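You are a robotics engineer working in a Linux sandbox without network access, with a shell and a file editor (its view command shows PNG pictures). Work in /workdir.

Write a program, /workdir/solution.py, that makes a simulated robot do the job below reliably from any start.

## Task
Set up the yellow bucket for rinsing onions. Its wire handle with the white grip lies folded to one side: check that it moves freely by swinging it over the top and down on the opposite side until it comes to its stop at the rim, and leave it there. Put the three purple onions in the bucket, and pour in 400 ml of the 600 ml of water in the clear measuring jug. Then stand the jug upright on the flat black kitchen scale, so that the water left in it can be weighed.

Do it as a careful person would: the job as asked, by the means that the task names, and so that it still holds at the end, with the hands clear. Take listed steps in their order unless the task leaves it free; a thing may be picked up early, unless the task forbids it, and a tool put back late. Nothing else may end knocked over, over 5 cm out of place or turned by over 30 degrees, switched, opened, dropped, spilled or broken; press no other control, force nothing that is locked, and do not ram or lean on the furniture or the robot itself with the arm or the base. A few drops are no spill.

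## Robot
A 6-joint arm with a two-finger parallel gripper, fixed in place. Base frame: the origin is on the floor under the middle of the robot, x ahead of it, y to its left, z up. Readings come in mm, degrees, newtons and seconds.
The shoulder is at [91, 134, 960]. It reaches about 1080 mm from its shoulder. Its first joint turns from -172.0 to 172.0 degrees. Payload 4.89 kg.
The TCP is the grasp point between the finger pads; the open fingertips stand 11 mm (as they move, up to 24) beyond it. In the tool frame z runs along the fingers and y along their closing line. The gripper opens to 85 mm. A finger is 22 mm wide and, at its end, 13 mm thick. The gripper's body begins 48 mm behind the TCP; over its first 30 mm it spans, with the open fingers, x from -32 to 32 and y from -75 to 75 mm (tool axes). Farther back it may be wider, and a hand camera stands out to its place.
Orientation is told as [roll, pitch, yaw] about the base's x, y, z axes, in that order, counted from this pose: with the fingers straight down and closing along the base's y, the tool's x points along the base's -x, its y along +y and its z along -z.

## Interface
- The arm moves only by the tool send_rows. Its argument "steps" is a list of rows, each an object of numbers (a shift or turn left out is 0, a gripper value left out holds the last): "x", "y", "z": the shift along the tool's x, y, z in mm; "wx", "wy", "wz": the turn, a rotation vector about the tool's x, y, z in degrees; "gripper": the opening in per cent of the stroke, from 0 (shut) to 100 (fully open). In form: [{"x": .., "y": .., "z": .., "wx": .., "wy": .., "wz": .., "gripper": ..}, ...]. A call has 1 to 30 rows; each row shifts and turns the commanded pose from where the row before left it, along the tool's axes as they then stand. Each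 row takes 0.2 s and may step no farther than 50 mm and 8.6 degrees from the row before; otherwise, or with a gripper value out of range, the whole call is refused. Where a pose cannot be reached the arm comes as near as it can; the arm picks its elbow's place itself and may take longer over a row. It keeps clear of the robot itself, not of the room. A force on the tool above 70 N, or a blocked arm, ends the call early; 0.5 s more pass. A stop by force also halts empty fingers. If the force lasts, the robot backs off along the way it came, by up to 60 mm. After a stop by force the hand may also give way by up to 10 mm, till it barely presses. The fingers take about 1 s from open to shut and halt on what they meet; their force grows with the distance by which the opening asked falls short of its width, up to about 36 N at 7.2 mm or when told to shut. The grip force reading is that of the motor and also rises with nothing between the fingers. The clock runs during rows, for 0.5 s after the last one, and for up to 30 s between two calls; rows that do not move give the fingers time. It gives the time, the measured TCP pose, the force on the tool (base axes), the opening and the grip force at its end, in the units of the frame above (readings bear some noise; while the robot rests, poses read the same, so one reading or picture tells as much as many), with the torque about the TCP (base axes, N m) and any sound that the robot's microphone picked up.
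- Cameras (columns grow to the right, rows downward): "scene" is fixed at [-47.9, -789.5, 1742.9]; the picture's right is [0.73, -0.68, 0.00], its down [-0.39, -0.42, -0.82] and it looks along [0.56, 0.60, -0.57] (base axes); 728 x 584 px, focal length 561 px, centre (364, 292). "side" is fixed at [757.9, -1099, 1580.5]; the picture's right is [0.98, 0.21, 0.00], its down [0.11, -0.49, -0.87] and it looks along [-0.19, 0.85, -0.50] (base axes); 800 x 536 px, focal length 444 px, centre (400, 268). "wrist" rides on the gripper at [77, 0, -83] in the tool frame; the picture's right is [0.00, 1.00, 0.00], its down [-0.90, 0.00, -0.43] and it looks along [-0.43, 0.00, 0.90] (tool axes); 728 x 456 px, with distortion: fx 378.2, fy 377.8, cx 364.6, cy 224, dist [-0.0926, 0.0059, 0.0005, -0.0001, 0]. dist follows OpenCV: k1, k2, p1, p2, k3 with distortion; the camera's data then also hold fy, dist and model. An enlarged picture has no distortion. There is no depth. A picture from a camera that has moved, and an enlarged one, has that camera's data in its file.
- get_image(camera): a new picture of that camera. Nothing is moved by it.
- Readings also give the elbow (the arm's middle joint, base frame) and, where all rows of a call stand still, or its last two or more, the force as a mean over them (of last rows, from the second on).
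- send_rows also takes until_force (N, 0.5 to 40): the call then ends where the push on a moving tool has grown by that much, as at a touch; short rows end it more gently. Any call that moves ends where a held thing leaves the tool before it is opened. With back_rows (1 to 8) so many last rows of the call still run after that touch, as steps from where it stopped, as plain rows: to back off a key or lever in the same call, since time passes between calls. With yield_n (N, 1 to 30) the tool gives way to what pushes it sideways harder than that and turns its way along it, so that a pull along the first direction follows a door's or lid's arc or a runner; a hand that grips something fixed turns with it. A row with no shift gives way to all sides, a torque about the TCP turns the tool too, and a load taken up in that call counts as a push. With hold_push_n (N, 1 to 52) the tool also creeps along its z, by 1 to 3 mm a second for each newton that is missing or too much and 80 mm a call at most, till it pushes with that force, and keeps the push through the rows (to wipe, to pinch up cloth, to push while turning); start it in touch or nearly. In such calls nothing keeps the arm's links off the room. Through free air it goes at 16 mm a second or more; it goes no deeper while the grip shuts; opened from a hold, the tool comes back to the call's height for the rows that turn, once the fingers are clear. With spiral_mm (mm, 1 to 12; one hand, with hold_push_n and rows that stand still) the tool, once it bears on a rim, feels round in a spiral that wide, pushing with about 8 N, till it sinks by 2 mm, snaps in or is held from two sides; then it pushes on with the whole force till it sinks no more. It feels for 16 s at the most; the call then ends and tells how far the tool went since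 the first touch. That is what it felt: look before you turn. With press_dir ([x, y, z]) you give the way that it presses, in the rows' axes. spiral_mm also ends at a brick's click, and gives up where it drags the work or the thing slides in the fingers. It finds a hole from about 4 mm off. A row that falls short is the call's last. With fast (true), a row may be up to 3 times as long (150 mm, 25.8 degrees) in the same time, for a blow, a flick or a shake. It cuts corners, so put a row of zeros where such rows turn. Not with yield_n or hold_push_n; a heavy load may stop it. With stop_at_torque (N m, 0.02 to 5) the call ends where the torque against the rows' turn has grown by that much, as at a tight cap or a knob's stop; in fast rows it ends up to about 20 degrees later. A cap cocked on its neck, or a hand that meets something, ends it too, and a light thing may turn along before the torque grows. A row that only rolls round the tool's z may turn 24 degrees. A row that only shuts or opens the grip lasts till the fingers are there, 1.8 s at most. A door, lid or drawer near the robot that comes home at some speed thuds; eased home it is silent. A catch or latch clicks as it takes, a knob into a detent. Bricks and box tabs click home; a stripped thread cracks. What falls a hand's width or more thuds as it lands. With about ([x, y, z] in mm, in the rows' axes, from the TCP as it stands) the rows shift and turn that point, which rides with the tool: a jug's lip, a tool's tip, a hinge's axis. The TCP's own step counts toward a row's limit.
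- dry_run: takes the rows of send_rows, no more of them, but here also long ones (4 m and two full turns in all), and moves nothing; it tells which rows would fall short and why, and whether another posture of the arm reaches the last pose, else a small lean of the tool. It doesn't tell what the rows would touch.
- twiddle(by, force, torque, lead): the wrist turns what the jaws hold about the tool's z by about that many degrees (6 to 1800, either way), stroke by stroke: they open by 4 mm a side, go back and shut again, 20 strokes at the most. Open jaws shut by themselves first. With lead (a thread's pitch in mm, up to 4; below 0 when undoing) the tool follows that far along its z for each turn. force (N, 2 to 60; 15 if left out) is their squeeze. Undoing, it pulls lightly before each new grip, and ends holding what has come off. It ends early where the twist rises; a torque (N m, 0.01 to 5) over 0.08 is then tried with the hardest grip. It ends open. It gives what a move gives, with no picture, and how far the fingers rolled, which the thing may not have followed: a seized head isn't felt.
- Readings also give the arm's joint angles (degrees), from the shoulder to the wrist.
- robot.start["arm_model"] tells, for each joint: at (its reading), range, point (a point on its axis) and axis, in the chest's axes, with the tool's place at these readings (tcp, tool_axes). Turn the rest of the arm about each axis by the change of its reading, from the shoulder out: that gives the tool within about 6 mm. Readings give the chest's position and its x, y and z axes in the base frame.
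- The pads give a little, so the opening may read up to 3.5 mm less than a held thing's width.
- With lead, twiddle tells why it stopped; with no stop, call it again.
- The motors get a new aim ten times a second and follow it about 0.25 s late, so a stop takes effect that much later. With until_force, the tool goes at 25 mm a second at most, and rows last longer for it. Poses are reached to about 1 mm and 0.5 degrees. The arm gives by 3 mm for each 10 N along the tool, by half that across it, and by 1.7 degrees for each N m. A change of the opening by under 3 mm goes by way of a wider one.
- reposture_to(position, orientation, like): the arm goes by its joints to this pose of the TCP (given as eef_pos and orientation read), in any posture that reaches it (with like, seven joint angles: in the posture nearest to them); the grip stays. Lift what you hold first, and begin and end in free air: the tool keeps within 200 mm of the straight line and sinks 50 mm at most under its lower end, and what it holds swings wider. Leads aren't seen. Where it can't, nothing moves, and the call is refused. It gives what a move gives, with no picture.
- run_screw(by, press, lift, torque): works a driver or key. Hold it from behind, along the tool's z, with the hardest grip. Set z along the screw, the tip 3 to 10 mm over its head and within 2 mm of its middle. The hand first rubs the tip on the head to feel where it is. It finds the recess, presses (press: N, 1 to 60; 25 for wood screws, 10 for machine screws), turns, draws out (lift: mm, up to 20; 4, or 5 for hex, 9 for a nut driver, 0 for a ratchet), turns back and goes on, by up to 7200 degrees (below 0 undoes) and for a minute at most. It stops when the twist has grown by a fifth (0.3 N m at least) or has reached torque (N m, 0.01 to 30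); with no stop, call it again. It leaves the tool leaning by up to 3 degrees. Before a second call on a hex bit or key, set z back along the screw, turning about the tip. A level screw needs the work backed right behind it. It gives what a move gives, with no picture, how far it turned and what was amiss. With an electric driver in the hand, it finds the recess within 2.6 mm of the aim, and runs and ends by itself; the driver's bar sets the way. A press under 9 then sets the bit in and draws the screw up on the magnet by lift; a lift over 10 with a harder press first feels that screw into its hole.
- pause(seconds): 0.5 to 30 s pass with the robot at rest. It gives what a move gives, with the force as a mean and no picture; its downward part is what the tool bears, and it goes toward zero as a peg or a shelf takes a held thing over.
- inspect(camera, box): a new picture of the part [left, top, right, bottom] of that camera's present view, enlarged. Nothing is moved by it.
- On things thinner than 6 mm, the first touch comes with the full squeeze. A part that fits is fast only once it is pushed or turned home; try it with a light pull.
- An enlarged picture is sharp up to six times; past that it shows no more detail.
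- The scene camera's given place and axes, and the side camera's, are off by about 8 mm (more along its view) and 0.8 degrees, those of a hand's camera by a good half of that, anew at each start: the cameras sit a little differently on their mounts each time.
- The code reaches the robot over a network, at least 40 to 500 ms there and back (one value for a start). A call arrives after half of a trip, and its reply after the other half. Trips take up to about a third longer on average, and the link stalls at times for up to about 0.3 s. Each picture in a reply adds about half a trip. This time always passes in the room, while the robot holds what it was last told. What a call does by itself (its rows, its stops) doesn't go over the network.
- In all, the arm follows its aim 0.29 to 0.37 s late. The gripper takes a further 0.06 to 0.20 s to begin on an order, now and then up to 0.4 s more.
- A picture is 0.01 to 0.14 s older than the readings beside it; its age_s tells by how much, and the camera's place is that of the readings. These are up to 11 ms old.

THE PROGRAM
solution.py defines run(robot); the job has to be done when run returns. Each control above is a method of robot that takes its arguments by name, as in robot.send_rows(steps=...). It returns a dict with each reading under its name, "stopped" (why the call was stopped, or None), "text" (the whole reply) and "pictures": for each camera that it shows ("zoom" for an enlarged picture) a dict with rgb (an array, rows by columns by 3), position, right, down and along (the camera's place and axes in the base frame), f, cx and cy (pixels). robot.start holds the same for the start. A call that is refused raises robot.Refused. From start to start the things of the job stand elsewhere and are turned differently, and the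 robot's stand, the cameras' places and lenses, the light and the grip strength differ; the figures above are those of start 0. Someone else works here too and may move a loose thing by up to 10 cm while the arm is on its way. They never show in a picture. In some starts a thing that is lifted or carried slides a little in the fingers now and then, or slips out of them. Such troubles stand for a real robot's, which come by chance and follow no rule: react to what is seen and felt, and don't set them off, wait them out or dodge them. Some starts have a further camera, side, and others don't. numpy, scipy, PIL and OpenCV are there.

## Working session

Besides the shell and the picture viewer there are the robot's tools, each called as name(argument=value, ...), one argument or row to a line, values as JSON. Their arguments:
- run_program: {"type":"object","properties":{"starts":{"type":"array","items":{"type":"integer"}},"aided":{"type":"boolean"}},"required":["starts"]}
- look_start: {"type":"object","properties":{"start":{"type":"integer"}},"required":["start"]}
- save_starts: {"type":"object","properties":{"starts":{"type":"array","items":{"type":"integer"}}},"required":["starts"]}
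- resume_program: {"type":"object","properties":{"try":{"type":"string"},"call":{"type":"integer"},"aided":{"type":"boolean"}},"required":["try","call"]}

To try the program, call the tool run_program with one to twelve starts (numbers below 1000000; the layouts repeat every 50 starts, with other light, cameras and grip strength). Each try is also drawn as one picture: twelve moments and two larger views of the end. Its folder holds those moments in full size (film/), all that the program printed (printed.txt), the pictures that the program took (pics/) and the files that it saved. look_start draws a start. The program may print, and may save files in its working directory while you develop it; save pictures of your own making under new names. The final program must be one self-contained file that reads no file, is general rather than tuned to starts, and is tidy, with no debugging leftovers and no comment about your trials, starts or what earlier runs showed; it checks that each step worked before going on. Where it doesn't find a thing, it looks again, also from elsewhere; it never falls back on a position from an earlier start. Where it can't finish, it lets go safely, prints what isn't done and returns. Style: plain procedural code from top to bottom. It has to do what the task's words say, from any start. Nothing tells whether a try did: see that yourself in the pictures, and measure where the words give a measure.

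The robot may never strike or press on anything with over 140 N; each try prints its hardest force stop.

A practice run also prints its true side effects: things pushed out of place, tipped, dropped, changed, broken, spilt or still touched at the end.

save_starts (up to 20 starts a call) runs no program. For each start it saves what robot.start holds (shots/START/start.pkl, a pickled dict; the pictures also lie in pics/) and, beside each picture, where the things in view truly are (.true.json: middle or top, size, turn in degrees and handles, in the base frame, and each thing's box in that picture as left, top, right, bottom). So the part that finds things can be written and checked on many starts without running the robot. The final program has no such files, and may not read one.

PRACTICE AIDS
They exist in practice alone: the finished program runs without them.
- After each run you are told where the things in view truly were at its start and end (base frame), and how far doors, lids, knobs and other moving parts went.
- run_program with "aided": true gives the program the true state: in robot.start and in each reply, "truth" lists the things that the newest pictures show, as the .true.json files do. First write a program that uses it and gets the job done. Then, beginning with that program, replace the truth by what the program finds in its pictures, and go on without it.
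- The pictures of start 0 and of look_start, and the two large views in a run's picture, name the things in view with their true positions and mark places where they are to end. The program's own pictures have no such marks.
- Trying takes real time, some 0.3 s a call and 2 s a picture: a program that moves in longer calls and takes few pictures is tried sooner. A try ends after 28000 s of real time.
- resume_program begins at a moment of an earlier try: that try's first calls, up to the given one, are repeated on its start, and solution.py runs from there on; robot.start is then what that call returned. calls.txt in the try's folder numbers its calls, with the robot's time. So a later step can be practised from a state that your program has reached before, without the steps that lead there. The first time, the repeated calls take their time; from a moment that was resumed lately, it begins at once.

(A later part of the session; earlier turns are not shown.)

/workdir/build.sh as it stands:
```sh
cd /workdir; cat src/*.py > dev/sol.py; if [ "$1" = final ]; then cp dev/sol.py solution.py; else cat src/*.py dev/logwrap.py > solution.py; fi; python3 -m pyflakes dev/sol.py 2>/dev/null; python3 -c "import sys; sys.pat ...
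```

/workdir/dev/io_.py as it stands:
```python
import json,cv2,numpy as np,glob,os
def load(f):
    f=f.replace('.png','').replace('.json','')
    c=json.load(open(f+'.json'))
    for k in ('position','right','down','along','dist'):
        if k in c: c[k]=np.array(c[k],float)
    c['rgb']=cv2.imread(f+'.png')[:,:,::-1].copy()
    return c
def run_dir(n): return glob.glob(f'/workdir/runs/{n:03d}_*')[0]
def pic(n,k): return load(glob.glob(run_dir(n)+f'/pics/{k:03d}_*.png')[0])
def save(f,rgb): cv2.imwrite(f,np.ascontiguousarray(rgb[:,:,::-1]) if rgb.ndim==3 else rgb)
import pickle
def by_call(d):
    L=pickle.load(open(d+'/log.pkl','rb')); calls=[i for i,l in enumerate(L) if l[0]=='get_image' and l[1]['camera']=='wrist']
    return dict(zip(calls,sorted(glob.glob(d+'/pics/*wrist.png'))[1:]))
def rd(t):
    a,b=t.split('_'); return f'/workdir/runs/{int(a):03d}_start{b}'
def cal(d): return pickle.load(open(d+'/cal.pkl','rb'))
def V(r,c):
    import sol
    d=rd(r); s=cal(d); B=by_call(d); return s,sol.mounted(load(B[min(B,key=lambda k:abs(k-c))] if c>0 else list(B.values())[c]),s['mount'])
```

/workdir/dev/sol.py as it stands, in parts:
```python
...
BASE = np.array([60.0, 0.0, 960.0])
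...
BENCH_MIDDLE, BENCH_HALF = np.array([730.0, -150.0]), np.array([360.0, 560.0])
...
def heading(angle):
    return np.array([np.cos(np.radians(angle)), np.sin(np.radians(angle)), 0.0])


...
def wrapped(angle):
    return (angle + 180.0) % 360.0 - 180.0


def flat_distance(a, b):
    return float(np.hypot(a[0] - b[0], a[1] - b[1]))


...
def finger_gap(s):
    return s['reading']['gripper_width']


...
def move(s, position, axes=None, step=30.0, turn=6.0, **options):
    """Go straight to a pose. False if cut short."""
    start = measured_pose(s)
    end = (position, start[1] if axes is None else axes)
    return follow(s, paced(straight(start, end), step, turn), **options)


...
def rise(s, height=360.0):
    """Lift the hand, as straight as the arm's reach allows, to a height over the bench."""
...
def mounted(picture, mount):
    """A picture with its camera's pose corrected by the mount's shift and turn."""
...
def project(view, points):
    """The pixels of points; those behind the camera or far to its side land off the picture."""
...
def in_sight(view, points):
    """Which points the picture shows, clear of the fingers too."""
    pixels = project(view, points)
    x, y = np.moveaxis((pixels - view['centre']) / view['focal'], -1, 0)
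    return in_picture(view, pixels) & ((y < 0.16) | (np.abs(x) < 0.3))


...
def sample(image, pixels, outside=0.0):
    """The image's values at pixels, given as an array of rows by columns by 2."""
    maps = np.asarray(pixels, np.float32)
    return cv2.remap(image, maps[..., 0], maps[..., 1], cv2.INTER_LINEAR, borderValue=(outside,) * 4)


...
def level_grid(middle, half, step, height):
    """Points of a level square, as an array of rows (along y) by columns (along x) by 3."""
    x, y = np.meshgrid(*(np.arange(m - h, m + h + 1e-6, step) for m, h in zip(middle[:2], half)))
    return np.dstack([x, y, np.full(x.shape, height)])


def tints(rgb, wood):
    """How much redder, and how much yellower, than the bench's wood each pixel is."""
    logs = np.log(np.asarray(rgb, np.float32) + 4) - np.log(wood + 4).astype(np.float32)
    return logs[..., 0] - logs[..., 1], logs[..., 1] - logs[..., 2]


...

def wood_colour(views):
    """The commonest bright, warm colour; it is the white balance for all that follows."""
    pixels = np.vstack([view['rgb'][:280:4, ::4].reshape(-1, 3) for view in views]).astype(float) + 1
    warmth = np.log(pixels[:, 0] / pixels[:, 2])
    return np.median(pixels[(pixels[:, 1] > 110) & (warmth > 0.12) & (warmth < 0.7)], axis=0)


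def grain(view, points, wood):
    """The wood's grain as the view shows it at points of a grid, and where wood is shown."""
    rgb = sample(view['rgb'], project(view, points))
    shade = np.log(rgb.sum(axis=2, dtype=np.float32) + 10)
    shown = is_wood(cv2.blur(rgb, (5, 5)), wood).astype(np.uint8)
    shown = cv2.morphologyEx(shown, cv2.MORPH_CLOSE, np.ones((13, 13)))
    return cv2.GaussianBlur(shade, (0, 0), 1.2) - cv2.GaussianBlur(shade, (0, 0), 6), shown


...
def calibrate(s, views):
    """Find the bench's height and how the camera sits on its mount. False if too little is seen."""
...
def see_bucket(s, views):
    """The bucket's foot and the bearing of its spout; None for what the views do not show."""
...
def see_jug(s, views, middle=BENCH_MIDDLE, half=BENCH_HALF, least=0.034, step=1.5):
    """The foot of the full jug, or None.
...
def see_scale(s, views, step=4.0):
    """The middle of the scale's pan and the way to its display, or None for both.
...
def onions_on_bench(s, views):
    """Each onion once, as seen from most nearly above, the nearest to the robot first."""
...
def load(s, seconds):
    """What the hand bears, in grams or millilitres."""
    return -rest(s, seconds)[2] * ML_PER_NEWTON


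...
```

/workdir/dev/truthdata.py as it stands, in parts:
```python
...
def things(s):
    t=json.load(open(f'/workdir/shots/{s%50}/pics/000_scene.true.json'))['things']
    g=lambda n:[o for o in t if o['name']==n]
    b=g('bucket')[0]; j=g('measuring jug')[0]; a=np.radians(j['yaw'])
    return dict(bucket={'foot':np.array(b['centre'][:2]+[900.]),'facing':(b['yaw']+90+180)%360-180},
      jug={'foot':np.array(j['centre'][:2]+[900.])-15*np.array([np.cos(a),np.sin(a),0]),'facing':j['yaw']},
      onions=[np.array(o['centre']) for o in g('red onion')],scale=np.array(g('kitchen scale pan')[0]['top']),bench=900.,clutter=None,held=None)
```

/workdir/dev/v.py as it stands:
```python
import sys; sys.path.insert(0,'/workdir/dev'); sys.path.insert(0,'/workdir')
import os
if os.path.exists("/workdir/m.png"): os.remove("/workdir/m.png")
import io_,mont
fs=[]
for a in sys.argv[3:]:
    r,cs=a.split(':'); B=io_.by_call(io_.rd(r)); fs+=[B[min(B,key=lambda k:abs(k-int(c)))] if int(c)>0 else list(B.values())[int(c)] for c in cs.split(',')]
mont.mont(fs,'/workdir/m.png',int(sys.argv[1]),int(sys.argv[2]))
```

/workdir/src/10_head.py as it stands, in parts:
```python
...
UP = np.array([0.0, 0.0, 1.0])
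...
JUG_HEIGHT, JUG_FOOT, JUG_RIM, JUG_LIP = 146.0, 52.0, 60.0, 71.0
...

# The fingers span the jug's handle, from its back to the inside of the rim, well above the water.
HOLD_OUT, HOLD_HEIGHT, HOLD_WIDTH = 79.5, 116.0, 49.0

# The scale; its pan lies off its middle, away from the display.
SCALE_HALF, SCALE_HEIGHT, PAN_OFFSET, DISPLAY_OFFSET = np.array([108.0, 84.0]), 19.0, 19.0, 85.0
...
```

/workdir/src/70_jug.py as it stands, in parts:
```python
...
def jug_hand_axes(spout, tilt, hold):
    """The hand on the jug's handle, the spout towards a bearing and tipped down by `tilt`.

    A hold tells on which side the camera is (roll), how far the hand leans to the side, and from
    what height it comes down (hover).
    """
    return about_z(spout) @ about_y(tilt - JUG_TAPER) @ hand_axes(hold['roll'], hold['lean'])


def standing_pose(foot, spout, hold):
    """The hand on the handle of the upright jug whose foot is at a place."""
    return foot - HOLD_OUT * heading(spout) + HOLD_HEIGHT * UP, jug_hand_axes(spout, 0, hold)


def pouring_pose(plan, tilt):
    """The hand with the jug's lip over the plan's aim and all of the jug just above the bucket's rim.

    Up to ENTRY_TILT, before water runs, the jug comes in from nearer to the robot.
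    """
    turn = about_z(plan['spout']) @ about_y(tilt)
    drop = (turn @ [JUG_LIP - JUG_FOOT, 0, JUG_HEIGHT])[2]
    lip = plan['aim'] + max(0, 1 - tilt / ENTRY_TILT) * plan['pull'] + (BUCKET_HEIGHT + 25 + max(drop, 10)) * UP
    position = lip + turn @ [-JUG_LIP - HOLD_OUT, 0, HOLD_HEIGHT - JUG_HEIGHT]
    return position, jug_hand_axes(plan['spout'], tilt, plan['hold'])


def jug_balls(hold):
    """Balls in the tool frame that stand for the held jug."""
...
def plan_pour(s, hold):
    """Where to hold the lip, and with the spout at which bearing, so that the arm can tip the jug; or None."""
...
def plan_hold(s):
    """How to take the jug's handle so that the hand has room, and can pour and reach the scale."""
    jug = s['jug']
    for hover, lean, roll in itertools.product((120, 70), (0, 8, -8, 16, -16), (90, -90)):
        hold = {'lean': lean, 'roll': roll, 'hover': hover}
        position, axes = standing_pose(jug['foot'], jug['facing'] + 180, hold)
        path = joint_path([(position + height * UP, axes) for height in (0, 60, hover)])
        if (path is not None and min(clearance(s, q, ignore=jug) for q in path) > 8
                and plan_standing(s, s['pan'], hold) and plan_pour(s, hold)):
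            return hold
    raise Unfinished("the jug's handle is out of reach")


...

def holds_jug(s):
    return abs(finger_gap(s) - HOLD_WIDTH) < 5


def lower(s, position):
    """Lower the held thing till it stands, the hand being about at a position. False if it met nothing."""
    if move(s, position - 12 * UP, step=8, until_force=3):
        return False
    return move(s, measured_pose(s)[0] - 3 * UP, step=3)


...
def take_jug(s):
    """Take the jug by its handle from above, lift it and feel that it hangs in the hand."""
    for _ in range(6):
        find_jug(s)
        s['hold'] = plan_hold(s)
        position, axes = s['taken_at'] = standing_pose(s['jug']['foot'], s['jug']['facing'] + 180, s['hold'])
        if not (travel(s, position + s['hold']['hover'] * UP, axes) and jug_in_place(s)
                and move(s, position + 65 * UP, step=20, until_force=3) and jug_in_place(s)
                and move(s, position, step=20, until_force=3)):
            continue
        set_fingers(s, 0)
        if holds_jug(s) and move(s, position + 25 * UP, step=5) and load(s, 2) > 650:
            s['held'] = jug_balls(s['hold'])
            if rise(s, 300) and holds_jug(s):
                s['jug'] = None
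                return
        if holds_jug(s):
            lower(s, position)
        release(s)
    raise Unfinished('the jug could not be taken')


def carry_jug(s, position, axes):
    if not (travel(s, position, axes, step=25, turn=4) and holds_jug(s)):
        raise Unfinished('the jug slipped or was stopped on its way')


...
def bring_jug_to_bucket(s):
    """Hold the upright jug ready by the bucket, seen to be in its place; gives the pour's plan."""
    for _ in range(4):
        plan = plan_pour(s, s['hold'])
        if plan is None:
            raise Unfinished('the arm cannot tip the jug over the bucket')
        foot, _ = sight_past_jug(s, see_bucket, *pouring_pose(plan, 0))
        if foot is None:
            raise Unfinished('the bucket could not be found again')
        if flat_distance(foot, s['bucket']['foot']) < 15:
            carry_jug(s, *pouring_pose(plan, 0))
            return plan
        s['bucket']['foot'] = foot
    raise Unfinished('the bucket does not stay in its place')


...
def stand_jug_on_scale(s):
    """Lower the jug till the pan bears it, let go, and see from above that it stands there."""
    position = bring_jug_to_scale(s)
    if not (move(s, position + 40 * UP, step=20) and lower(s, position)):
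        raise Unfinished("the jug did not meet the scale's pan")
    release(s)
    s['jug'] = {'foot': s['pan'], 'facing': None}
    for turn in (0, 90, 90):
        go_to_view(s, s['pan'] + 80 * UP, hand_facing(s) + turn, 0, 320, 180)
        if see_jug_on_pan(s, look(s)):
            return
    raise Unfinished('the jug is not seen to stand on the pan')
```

View /workdir/m.png

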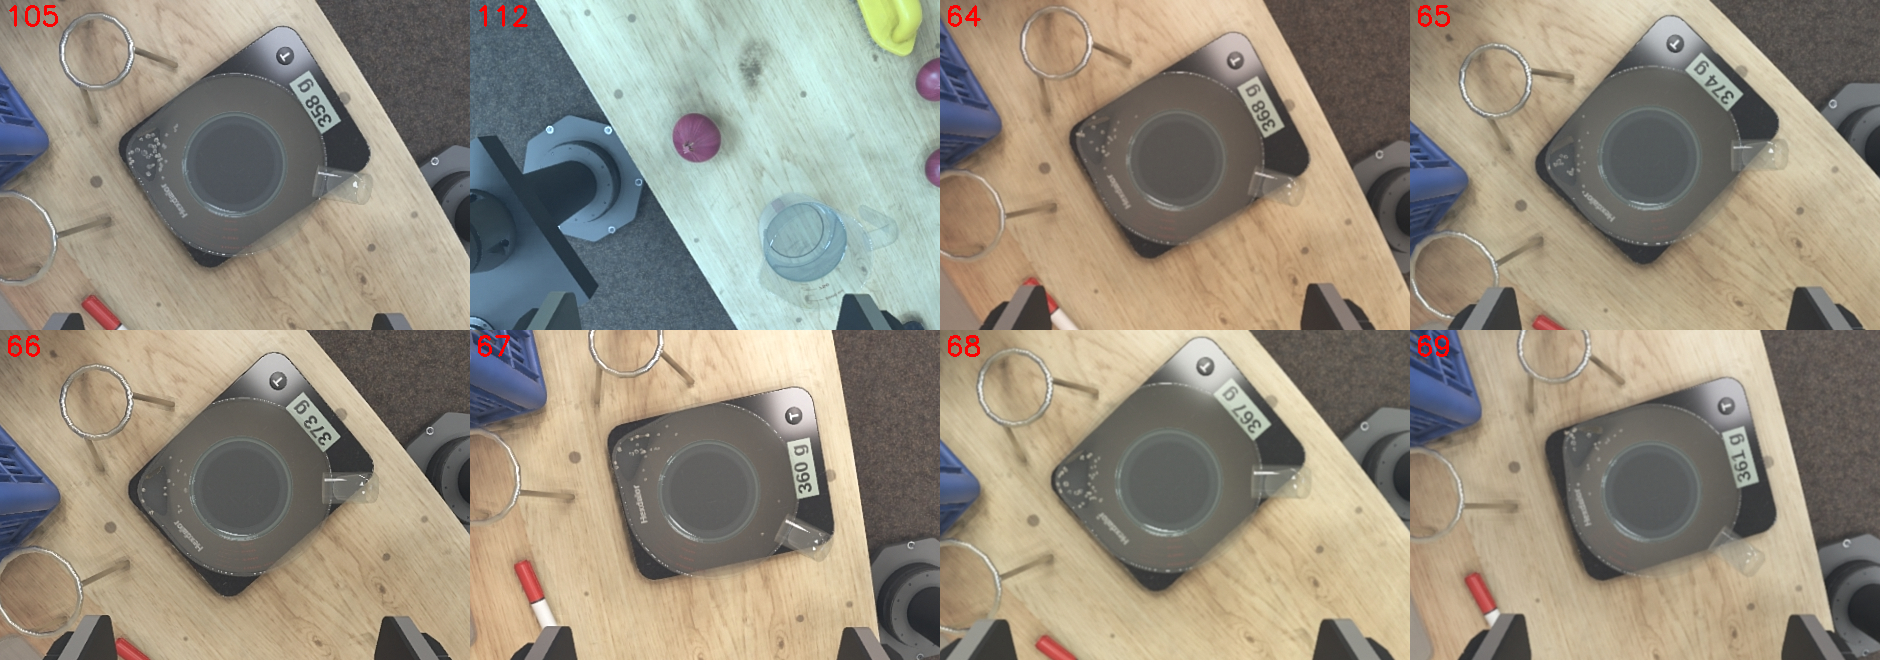

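```bash
cd /workdir; python3 - <<'E'
import pickle
L=pickle.load(open('runs/033_start67/log.pkl','rb'))
for i in list(range(165,174))+list(range(189,236)):
    n,k,x=L[i]
    if n!='get_image': print(i,n,k.get('seconds') or len(k['steps']),x['t'],x['eef_pos'],x['orientation'],x['gripper_width'],x['gripper_force'],x.get('mean force',''),x['wrist_torque'],[l for l in x['text'].split('\n') if 'sound' in l or 'heard' in l])
E
python3 dev/v.py 3 620 33_67:189,197,230 33_68:120,124,156; for r in 105 64 65 66 68 69; do grep -E "STOP" runs/033_start$r/notes.txt | tail -1 | sed 's/: the force.*tool got//'; done
```

```text
166 send_rows 6 378.0 [650.7, -205.2, 1015.1] [-2.1, 0.1, -64.7] 85.5 0.1  [0.02, -0.01, 0.01] []
167 send_rows 1 380.4 [650.0, -205.5, 1016.4] [-1.9, 0.0, -64.6] 48.7 31.7 [-1.09, -0.77, 1.56] [0.06, -0.05, -0.01] []
168 send_rows 7 383.1 [651.9, -207.5, 1042.2] [-1.9, -0.4, -64.7] 46.8 31.1  [-0.03, -0.01, 0.0] []
169 pause 2 385.7 [651.8, -207.5, 1042.2] [-1.9, -0.4, -64.6] 46.8 31.5 [2.95, 1.2, 3.52] [-0.02, -0.05, 0.02] []
170 send_rows 7 386.8 [651.8, -207.5, 1042.2] [-1.9, -0.3, -64.7] 46.8 31.4  [-0.01, -0.04, -0.02] []
171 send_rows 3 388.1 [651.6, -207.1, 1042.2] [-1.8, -0.5, -64.6] 46.8 31.6  [0.0, -0.1, 0.05] []
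172 send_rows 1 390.0 [651.6, -207.1, 1042.2] [-1.8, -0.5, -64.6] 85.4 0.0 [0.06, -0.32, 0.02] [-0.01, -0.02, -0.03] []
173 send_rows 8 392.3 [651.9, -208.4, 1148.8] [-2.1, -0.1, -64.6] 85.4 0.0  [-0.03, -0.03, -0.02] []
190 send_rows 6 427.4 [653.1, -211.3, 1014.8] [-2.2, 0.0, -67.6] 85.4 0.0  [-0.01, 0.02, 0.01] []
191 send_rows 1 429.8 [653.1, -210.9, 1015.3] [-2.1, 0.0, -67.4] 48.7 31.3 [-1.04, -0.95, -0.05] [0.04, 0.02, 0.11] []
192 send_rows 7 433.4 [653.5, -209.0, 1040.1] [-1.4, 0.1, -67.6] 48.5 32.1  [0.21, -0.53, 0.0] []
193 pause 2 436.0 [653.5, -209.4, 1040.0] [-1.4, 0.1, -67.6] 48.5 31.7 [-0.05, 0.08, -7.43] [0.22, -0.49, -0.04] []
194 send_rows 10 438.9 [656.9, -206.9, 1202.3] [-1.8, 0.0, -67.6] 48.2 31.1  [0.22, -0.5, -0.04] []
195 send_rows 16 445.4 [630.4, 108.8, 1303.0] [-2.6, -0.4, -90.0] 48.2 30.7  [-0.01, -0.56, -0.04] []
196 pause 0.5 446.5 [630.4, 108.8, 1303.1] [-2.6, -0.4, -90.0] 48.2 30.7 [-0.17, -0.26, -7.22] [-0.01, -0.56, -0.02] []
198 send_rows 1 448.1 [631.8, 109.1, 1306.5] [-2.5, 0.1, -90.0] 48.2 31.5  [0.0, -0.56, 0.01] []
199 pause 20 468.6 [631.8, 109.2, 1306.4] [-2.5, 0.1, -90.0] 48.2 31.4 [-0.03, 0.03, -7.42] [0.01, -0.58, 0.01] []
200 send_rows 27 474.8 [853.8, 169.8, 1361.7] [33.4, 0.0, -90.1] 48.2 31.3  [-0.02, -0.12, 0.0] []
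201 send_rows 8 478.0 [839.4, 170.0, 1364.5] [43.9, 0.0, -90.1] 48.2 31.6  [0.0, 0.01, -0.02] []
202 send_rows 8 480.3 [823.2, 170.6, 1365.7] [54.0, 0.2, -89.8] 48.2 30.8  [0.01, 0.17, 0.05] []
203 pause 1 481.9 [822.8, 171.1, 1365.4] [54.0, 0.2, -89.8] 48.2 30.9 [0.27, -0.16, -5.68] [0.0, 0.12, 0.02] []
204 pause 1 483.4 [822.8, 171.1, 1365.4] [54.0, 0.2, -89.8] 48.2 30.9 [0.13, 0.2, -5.27] [-0.01, 0.16, 0.04] []
205 pause 1 485.0 [822.8, 171.1, 1365.4] [54.0, 0.2, -89.8] 48.2 30.8 [-0.06, 0.26, -4.8] [-0.02, 0.12, 0.01] []
206 send_rows 7 487.1 [843.2, 170.5, 1364.1] [41.8, 0.1, -89.9] 48.2 30.6  [0.04, 0.01, -0.02] []
207 pause 1 488.7 [843.1, 170.5, 1364.3] [41.8, 0.1, -89.9] 48.2 30.7 [0.24, 0.23, -4.64] [0.03, 0.03, 0.0] []
208 pause 8 497.2 [843.1, 170.4, 1364.3] [41.8, 0.1, -89.9] 48.2 31.0 [0.0, 0.01, -4.93] [-0.02, 0.01, 0.0] []
209 send_rows 8 499.6 [826.2, 169.3, 1364.3] [51.5, -0.3, -90.2] 48.2 30.8  [0.0, 0.08, -0.02] []
210 send_rows 6 501.4 [811.3, 171.4, 1361.8] [59.0, 0.0, -89.8] 48.2 30.9  [-0.01, 0.12, 0.0] []
211 pause 1 503.0 [811.3, 171.4, 1361.6] [59.0, 0.0, -89.8] 48.2 30.9 [-0.01, 0.01, -4.35] [-0.02, 0.13, 0.01] []
212 pause 1 504.6 [811.3, 171.4, 1361.6] [59.0, 0.0, -89.8] 48.2 30.6 [0.02, 0.03, -4.1] [0.01, 0.15, 0.02] []
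213 pause 1 506.1 [811.3, 171.4, 1361.6] [59.0, 0.0, -89.8] 48.2 30.5 [0.02, -0.13, -3.89] [-0.02, 0.14, -0.01] []
214 send_rows 7 508.3 [834.9, 171.4, 1365.2] [47.3, 0.0, -90.3] 48.2 31.1  [-0.01, 0.04, 0.03] []
215 pause 1 509.8 [834.9, 171.4, 1364.9] [47.3, 0.0, -90.3] 48.2 30.9 [-0.17, 0.03, -4.09] [0.01, 0.07, -0.02] []
216 pause 20 530.4 [834.9, 171.4, 1364.9] [47.3, 0.0, -90.3] 48.2 31.2 [-0.02, 0.03, -3.91] [0.02, 0.06, 0.0] []
217 send_rows 8 532.7 [814.3, 169.8, 1362.9] [56.9, 0.2, -89.7] 48.2 30.5  [0.01, 0.11, -0.03] []
218 send_rows 3 534.0 [810.7, 169.8, 1360.7] [60.5, -0.2, -90.2] 48.2 30.8  [0.0, 0.11, -0.01] []
219 pause 1 535.6 [810.8, 169.7, 1360.7] [60.5, -0.2, -90.2] 48.2 30.9 [0.16, 0.14, -3.76] [0.01, 0.13, 0.04] []
220 pause 1 537.2 [810.7, 169.7, 1360.7] [60.5, -0.2, -90.2] 48.2 30.9 [-0.15, -0.07, -3.45] [0.01, 0.11, -0.02] []
221 pause 1 538.7 [810.7, 169.7, 1360.7] [60.5, -0.2, -90.2] 48.2 31.0 [-0.03, -0.01, -3.34] [-0.01, 0.09, 0.02] []
222 send_rows 7 540.9 [831.1, 170.8, 1364.3] [48.7, 0.1, -90.0] 48.2 30.7  [-0.02, 0.08, 0.0] []
223 pause 1 542.4 [831.5, 170.8, 1364.5] [48.2, 0.3, -90.0] 48.2 30.9 [0.04, -0.24, -3.78] [0.01, 0.09, 0.03] []
224 pause 20 563.0 [831.5, 170.8, 1364.5] [48.2, 0.3, -90.0] 48.2 30.4 [0.0, -0.02, -3.55] [0.0, 0.05, -0.02] []
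225 send_rows 7 565.1 [853.7, 170.9, 1360.8] [34.1, -0.2, -90.1] 48.2 30.2  [-0.05, -0.03, 0.02] []
226 send_rows 18 569.5 [633.0, 107.8, 1308.0] [-2.4, 0.1, -89.7] 48.2 30.5  [-0.03, -0.25, 0.01] []
227 send_rows 30 576.6 [652.9, -392.5, 1181.8] [-1.5, -0.4, 24.1] 47.3 32.4  [0.22, 0.07, -0.01] []
228 send_rows 7 578.7 [601.7, -494.1, 1154.3] [-2.3, 0.2, 47.7] 47.3 32.0  [0.15, 0.21, 0.02] []
229 pause 0.5 579.7 [601.7, -493.9, 1154.5] [-2.3, 0.2, 47.7] 47.3 31.6 [0.09, 0.14, -3.47] [0.17, 0.16, 0.03] []
231 send_rows 7 582.1 [604.2, -494.5, 1074.7] [-2.3, 0.2, 47.7] 47.3 32.2  [0.17, 0.19, 0.0] []
232 send_rows 9 583.9 [605.3, -495.1, 1058.4] [-2.6, 0.2, 47.7] 47.3 31.9  [0.03, 0.03, -0.05] []
233 send_rows 3 585.2 [603.7, -494.7, 1057.3] [-3.2, 0.0, 47.8] 47.3 31.7  [-0.07, -0.26, 0.04] []
234 send_rows 1 586.7 [603.8, -494.8, 1056.3] [-2.2, 0.2, 47.8] 84.6 0.1 [0.25, 0.03, 0.38] [-0.02, 0.01, 0.02] []
235 send_rows 8 589.0 [602.9, -494.0, 1165.5] [-2.2, 0.2, 47.8] 84.6 0.1  [-0.01, -0.01, 0.01] []
 174 STOP stopped in row 6 at [512.6, -535.8, 1049.1] gap 47.5
 159 STOP stopped in row 8 at [558.6, -492.4, 1036.0] gap 48.9
 159 STOP stopped in row 8 at [508.0, -488.7, 1036.6] gap 48.7
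 154 STOP stopped in row 8 at [553.3, -446.9, 1034.6] gap 48.7
 159 STOP stopped in row 8 at [554.2, -442.8, 1034.9] gap 48.8
 162 STOP stopped in row 7 at [557.0, -538.0, 1041.5] gap 48.0
```

View /workdir/m.png

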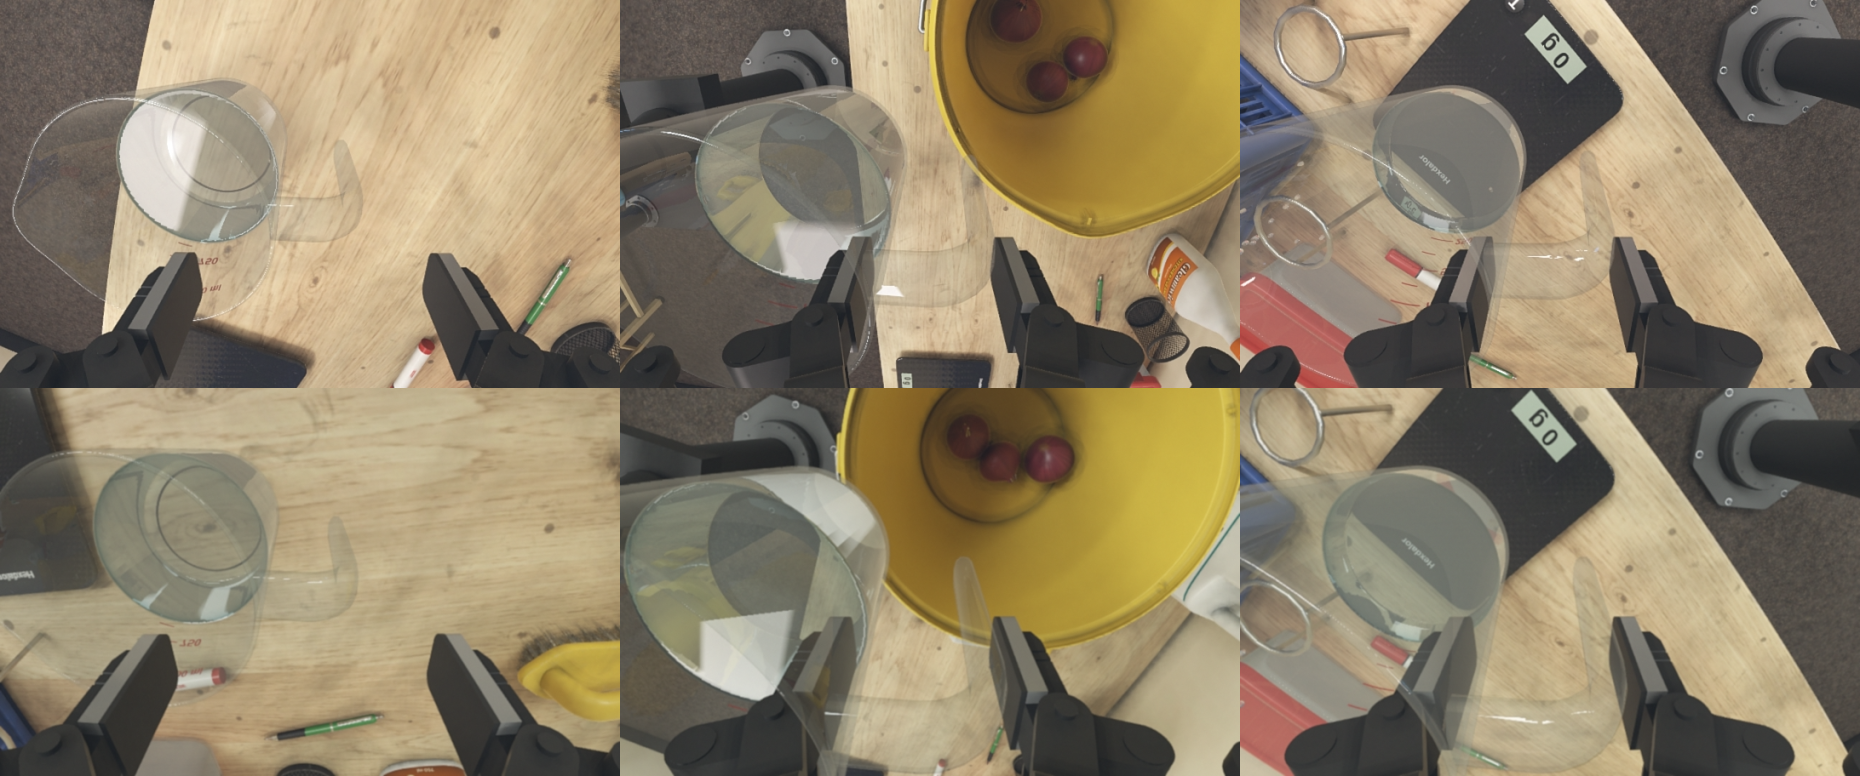

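```bash
cd /workdir; cp dev/sol.py dev/sol_old.py; python3 - <<'E'
def sub(f,a,b):
    t=open('src/'+f).read(); assert t.count(a)==1,(f,a,t.count(a)); open('src/'+f,'w').write(t.replace(a,b))
t=open('src/35_bench.py').read()
a=t.index('def wood_colour'); b=t.index('def grain(')
t=t[:a]+'''def wood_colour(views):
    """The commonest bright colour in the middle of the bench; it is the white balance for all that follows."""
    points = level_grid(BENCH_MIDDLE, 0.6 * BENCH_HALF, 4.0, BASE[2] - 60)
    pixels = np.vstack([sample(view['rgb'], project(view, points))[in_sight(view, points)] for view in views]).astype(float)
    pixels = pixels[pixels[:, 1] > 0.6 * np.percentile(pixels[:, 1], 75)]
    return np.median(pixels[np.hypot(*tints(pixels, np.median(pixels, axis=0))) < 0.15], axis=0)


'''+t[b:]
open('src/35_bench.py','w').write(t)
E
sh build.sh; cat > dev/t_wood.py <<'E'
import sys; sys.path.insert(0,'dev')
import io_,sol as S,sol_old as O,numpy as np,glob,truthdata
for d in sorted(sum((glob.glob('runs/%03d_*'%int(a)) for a in sys.argv[1:]),[])):
    B=list(io_.by_call(d).values())[:5]; V=[S.mounted(io_.load(f),np.zeros(6)) for f in B]
    n,o=S.wood_colour(V),O.wood_colour(V); s={'bucket':None}
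    ok=S.calibrate(s,V); V=[S.mounted(v['raw'],s['mount']) for v in V]
    T=truthdata.things(int(d.split('start')[1])); e=lambda a,b: None if a is None else round(S.flat_distance(a,b),1)
    b,sp=S.see_bucket(s,V); on=S.onions_on_bench(s,V)
    print(d[5:],o,n,np.round(S.tints(n,o),3),ok,round(s['bench'],1),e(b,T['bucket']['foot']),sp and round(S.wrapped(sp-T['bucket']['facing'])),e(S.see_scale(s,V)[0],T['scale']),e(S.see_jug(s,V),T['jug']['foot']),[min(e(x,y) for y in T['onions']) for x in on])
E
python3 dev/t_wood.py 33
```

```text
033_start105 [169. 156. 133.] [163. 150. 127.] [0.003 0.007] True 898.3 0.8 -1 4.1 1.7 [1.1, 1.0, 1.8]
033_start112 [170. 181. 100.] [173. 198. 188.] [-0.071 -0.525] True 899.3 1.0 None 2.2 2.5 [1.3, 2.1, 1.1]
033_start64 [195. 164. 127.] [193. 161. 124.] [0.008 0.005] True 899.9 0.7 1 3.6 2.1 [1.3, 2.5, 0.4]
033_start65 [187. 171. 139.] [185. 167. 135.] [0.013 0.005] True 899.9 0.3 -1 2.2 0.6 [0.3, 1.3, 1.8]
033_start66 [180. 160. 129.] [176. 155. 124.] [0.009 0.007] True 898.4 0.8 -1 3.0 1.0 [1.2, 0.1, 0.9]
033_start67 [206. 181. 145.] [208. 183. 145.] [-0.001  0.011] True 899.2 2.6 1 2.2 1.7 [1.5, 3.0, 1.8]
033_start68 [195. 177. 141.] [192. 173. 136.] [0.007 0.013] True 899.1 2.2 None 3.0 1.5 [0.8, 1.7, 1.8]
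033_start69 [199. 179. 147.] [198. 177. 144.] [0.006 0.009] True 898.9 0.4 2 4.1 0.9 [1.1, 1.1, 1.8]
```

```bash
cd /workdir; python3 - <<'E'
def sub(f,a,b):
    t=open('src/'+f).read(); assert t.count(a)==1,(f,a,t.count(a)); open('src/'+f,'w').write(t.replace(a,b))
sub('10_head.py','''# The fingers span the jug's handle, from its back to the inside of the rim, well above the water.
HOLD_OUT, HOLD_HEIGHT, HOLD_WIDTH = 79.5, 116.0, 49.0
''','''# The fingers span the jug's handle, from its back to the inside of the rim, well above the water.
# The span narrows towards the top, so the fingers' gap tells how far the jug has slid down.
HOLD_OUT, HOLD_HEIGHT, HOLD_WIDTH, SLIDE_PER_GAP = 79.5, 116.0, 49.0, 15.0
''')
sub('70_jug.py','''    A hold tells on which side the camera is (roll), how far the hand leans to the side, and from
    what height it comes down (hover).
''','''    A hold tells on which side the camera is (roll), how far the hand leans to the side, from what
    height it comes down (hover), and how high on the jug the fingers are.
''')
sub('70_jug.py',"return foot - HOLD_OUT * heading(spout) + HOLD_HEIGHT * UP,","return foot - HOLD_OUT * heading(spout) + hold['height'] * UP,")
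sub('70_jug.py',"HOLD_HEIGHT - JUG_HEIGHT]","plan['hold']['height'] - JUG_HEIGHT]")
sub('70_jug.py',"'hover': hover}","'hover': hover, 'height': HOLD_HEIGHT}")
sub('70_jug.py','''def holds_jug(s):
    return abs(finger_gap(s) - HOLD_WIDTH) < 5
''','''def holds_jug(s):
    """Whether the fingers still span the handle; it is noted how far the jug has slid in them."""
    hold = s['hold']
    if abs(finger_gap(s) - HOLD_WIDTH) > 5:
        return False
    hold['height'] = HOLD_HEIGHT + np.clip(SLIDE_PER_GAP * (hold['gap'] - finger_gap(s)), 0, 35)
    s['held'] = jug_balls(hold)
    return True
''')
sub('70_jug.py','''        if holds_jug(s) and move(s, position + 25 * UP, step=5) and load(s, 2) > 650:
            s['held'] = jug_balls(s['hold'])
            if rise(s, 300) and holds_jug(s):
                s['jug'] = None
                return
''','''        s['hold']['gap'] = finger_gap(s)
        if (holds_jug(s) and move(s, position + 25 * UP, step=5) and load(s, 2) > 650
                and rise(s, 300) and holds_jug(s) and s['hold']['height'] < HOLD_HEIGHT + 12):
            s['jug'] = None
            return
''')
sub('70_jug.py','''    for _ in range(4):
        plan = plan_pour(s, s['hold'])
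''','''    for _ in range(6):
        plan, height = plan_pour(s, s['hold']), s['hold']['height']
''')
sub('70_jug.py','''        if flat_distance(foot, s['bucket']['foot']) < 15:
            carry_jug(s, *pouring_pose(plan, 0))
            return plan
''','''        if flat_distance(foot, s['bucket']['foot']) < 15:
            carry_jug(s, *pouring_pose(plan, 0))
            if s['hold']['height'] < height + 5:
                return plan
''')
sub('70_jug.py','''    if not (move(s, position + 40 * UP, step=20) and lower(s, position)):
''','''    if not (move(s, position + 70 * UP, step=20) and lower(s, position)):
''')
sub('70_jug.py','''    if move(s, position - 12 * UP, step=8, until_force=3):''','''    if move(s, position - 25 * UP, step=8, until_force=3):''')
E
sh build.sh; grep -n "def take_jug" -A26 src/70_jug.py
```

```text
107:def take_jug(s):
108-    """Take the jug by its handle from above, lift it and feel that it hangs in the hand."""
109-    for _ in range(6):
110-        find_jug(s)
111-        s['hold'] = plan_hold(s)
112-        position, axes = s['taken_at'] = standing_pose(s['jug']['foot'], s['jug']['facing'] + 180, s['hold'])
113-        if not (travel(s, position + s['hold']['hover'] * UP, axes) and jug_in_place(s)
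114-                and move(s, position + 65 * UP, step=20, until_force=3) and jug_in_place(s)
115-                and move(s, position, step=20, until_force=3)):
116-            continue
117-        set_fingers(s, 0)
118-        s['hold']['gap'] = finger_gap(s)
119-        if (holds_jug(s) and move(s, position + 25 * UP, step=5) and load(s, 2) > 650
120-                and rise(s, 300) and holds_jug(s) and s['hold']['height'] < HOLD_HEIGHT + 12):
121-            s['jug'] = None
122-            return
123-        if holds_jug(s):
124-            lower(s, position)
125-        release(s)
126-    raise Unfinished('the jug could not be taken')
127-
128-
129-def carry_jug(s, position, axes):
130-    if not (travel(s, position, axes, step=25, turn=4) and holds_jug(s)):
131-        raise Unfinished('the jug slipped or was stopped on its way')
132-
133-
```

save_starts(
  starts=[200,201,202,203,204,205,206,207,208,209,210,211,212,213,214,215,216,217,218,219],
)

```text
shots/200: start.pkl, pics/000_scene.true.json, pics/000_wrist.true.json, pics/000_side.true.json
shots/201: start.pkl, pics/000_scene.true.json, pics/000_wrist.true.json, pics/000_side.true.json
shots/202: start.pkl, pics/000_scene.true.json, pics/000_wrist.true.json, pics/000_side.true.json
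shots/203: start.pkl, pics/000_scene.true.json, pics/000_wrist.true.json, pics/000_side.true.json
shots/204: start.pkl, pics/000_scene.true.json, pics/000_wrist.true.json, pics/000_side.true.json
shots/205: start.pkl, pics/000_scene.true.json, pics/000_wrist.true.json, pics/000_side.true.json
shots/206: start.pkl, pics/000_scene.true.json, pics/000_wrist.true.json, pics/000_side.true.json
shots/207: start.pkl, pics/000_scene.true.json, pics/000_wrist.true.json, pics/000_side.true.json
shots/208: start.pkl, pics/000_scene.true.json, pics/000_wrist.true.json, pics/000_side.true.json
shots/209: start.pkl, pics/000_scene.true.json, pics/000_wrist.true.json, pics/000_side.true.json
shots/210: start.pkl, pics/000_scene.true.json, pics/000_wrist.true.json, pics/000_side.true.json
shots/211: start.pkl, pics/000_scene.true.json, pics/000_wrist.true.json, pics/000_side.true.json
shots/212: start.pkl, pics/000_scene.true.json, pics/000_wrist.true.json, pics/000_side.true.json
shots/213: start.pkl, pics/000_scene.true.json, pics/000_wrist.true.json, pics/000_side.true.json
shots/214: start.pkl, pics/000_scene.true.json, pics/000_wrist.true.json, pics/000_side.true.json
shots/215: start.pkl, pics/000_scene.true.json, pics/000_wrist.true.json, pics/000_side.true.json
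shots/216: start.pkl, pics/000_scene.true.json, pics/000_wrist.true.json, pics/000_side.true.json
shots/217: start.pkl, pics/000_scene.true.json, pics/000_wrist.true.json, pics/000_side.true.json
shots/218: start.pkl, pics/000_scene.true.json, pics/000_wrist.true.json, pics/000_side.true.json
shots/219: start.pkl, pics/000_scene.true.json, pics/000_wrist.true.json, pics/000_side.true.json
```

save_starts(
  starts=[220,221,222,223,224,225,226,227,228,229,230,231,232,233,234,235,236,237,238,239],
)

```text
shots/220: start.pkl, pics/000_scene.true.json, pics/000_wrist.true.json, pics/000_side.true.json
shots/221: start.pkl, pics/000_scene.true.json, pics/000_wrist.true.json, pics/000_side.true.json
shots/222: start.pkl, pics/000_scene.true.json, pics/000_wrist.true.json, pics/000_side.true.json
shots/223: start.pkl, pics/000_scene.true.json, pics/000_wrist.true.json, pics/000_side.true.json
shots/224: start.pkl, pics/000_scene.true.json, pics/000_wrist.true.json, pics/000_side.true.json
shots/225: start.pkl, pics/000_scene.true.json, pics/000_wrist.true.json, pics/000_side.true.json
shots/226: start.pkl, pics/000_scene.true.json, pics/000_wrist.true.json, pics/000_side.true.json
shots/227: start.pkl, pics/000_scene.true.json, pics/000_wrist.true.json, pics/000_side.true.json
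shots/228: start.pkl, pics/000_scene.true.json, pics/000_wrist.true.json, pics/000_side.true.json
shots/229: start.pkl, pics/000_scene.true.json, pics/000_wrist.true.json, pics/000_side.true.json
shots/230: start.pkl, pics/000_scene.true.json, pics/000_wrist.true.json, pics/000_side.true.json
shots/231: start.pkl, pics/000_scene.true.json, pics/000_wrist.true.json, pics/000_side.true.json
shots/232: start.pkl, pics/000_scene.true.json, pics/000_wrist.true.json, pics/000_side.true.json
shots/233: start.pkl, pics/000_scene.true.json, pics/000_wrist.true.json, pics/000_side.true.json
shots/234: start.pkl, pics/000_scene.true.json, pics/000_wrist.true.json, pics/000_side.true.json
shots/235: start.pkl, pics/000_scene.true.json, pics/000_wrist.true.json, pics/000_side.true.json
shots/236: start.pkl, pics/000_scene.true.json, pics/000_wrist.true.json, pics/000_side.true.json
shots/237: start.pkl, pics/000_scene.true.json, pics/000_wrist.true.json, pics/000_side.true.json
shots/238: start.pkl, pics/000_scene.true.json, pics/000_wrist.true.json, pics/000_side.true.json
shots/239: start.pkl, pics/000_scene.true.json, pics/000_wrist.true.json, pics/000_side.true.json
```

save_starts(
  starts=[240,241,242,243,244,245,246,247,248,249,250,251,252,253,254,255,256,257,258,259],
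)

```text
shots/240: start.pkl, pics/000_scene.true.json, pics/000_wrist.true.json, pics/000_side.true.json
shots/241: start.pkl, pics/000_scene.true.json, pics/000_wrist.true.json, pics/000_side.true.json
shots/242: start.pkl, pics/000_scene.true.json, pics/000_wrist.true.json, pics/000_side.true.json
shots/243: start.pkl, pics/000_scene.true.json, pics/000_wrist.true.json, pics/000_side.true.json
shots/244: start.pkl, pics/000_scene.true.json, pics/000_wrist.true.json, pics/000_side.true.json
shots/245: start.pkl, pics/000_scene.true.json, pics/000_wrist.true.json, pics/000_side.true.json
shots/246: start.pkl, pics/000_scene.true.json, pics/000_wrist.true.json, pics/000_side.true.json
shots/247: start.pkl, pics/000_scene.true.json, pics/000_wrist.true.json, pics/000_side.true.json
shots/248: start.pkl, pics/000_scene.true.json, pics/000_wrist.true.json, pics/000_side.true.json
shots/249: start.pkl, pics/000_scene.true.json, pics/000_wrist.true.json, pics/000_side.true.json
shots/250: start.pkl, pics/000_scene.true.json, pics/000_wrist.true.json, pics/000_side.true.json
shots/251: start.pkl, pics/000_scene.true.json, pics/000_wrist.true.json, pics/000_side.true.json
shots/252: start.pkl, pics/000_scene.true.json, pics/000_wrist.true.json, pics/000_side.true.json
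shots/253: start.pkl, pics/000_scene.true.json, pics/000_wrist.true.json, pics/000_side.true.json
shots/254: start.pkl, pics/000_scene.true.json, pics/000_wrist.true.json, pics/000_side.true.json
shots/255: start.pkl, pics/000_scene.true.json, pics/000_wrist.true.json, pics/000_side.true.json
shots/256: start.pkl, pics/000_scene.true.json, pics/000_wrist.true.json, pics/000_side.true.json
shots/257: start.pkl, pics/000_scene.true.json, pics/000_wrist.true.json, pics/000_side.true.json
shots/258: start.pkl, pics/000_scene.true.json, pics/000_wrist.true.json, pics/000_side.true.json
shots/259: start.pkl, pics/000_scene.true.json, pics/000_wrist.true.json, pics/000_side.true.json
```

```bash
cd /workdir; python3 - <<'E'
import cv2,numpy as np
ims=[]
for s in range(200,260):
    im=cv2.resize(cv2.imread(f'shots/{s}/pics/000_wrist.png'),(182,114),interpolation=cv2.INTER_AREA); cv2.putText(im,str(s),(2,14),0,0.5,(0,0,255),1); ims.append(im)
cv2.imwrite('m.png',np.vstack([np.hstack(ims[i:i+10]) for i in range(0,60,10)]))
import json
print([ (s,round(json.load(open(f'shots/{s}/pics/000_wrist.json'))['f'])) for s in range(200,260,4)])
E
```

```text
[(200, 378), (204, 378), (208, 378), (212, 378), (216, 378), (220, 378), (224, 378), (228, 378), (232, 378), (236, 378), (240, 378), (244, 378), (248, 378), (252, 378), (256, 378)]
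```

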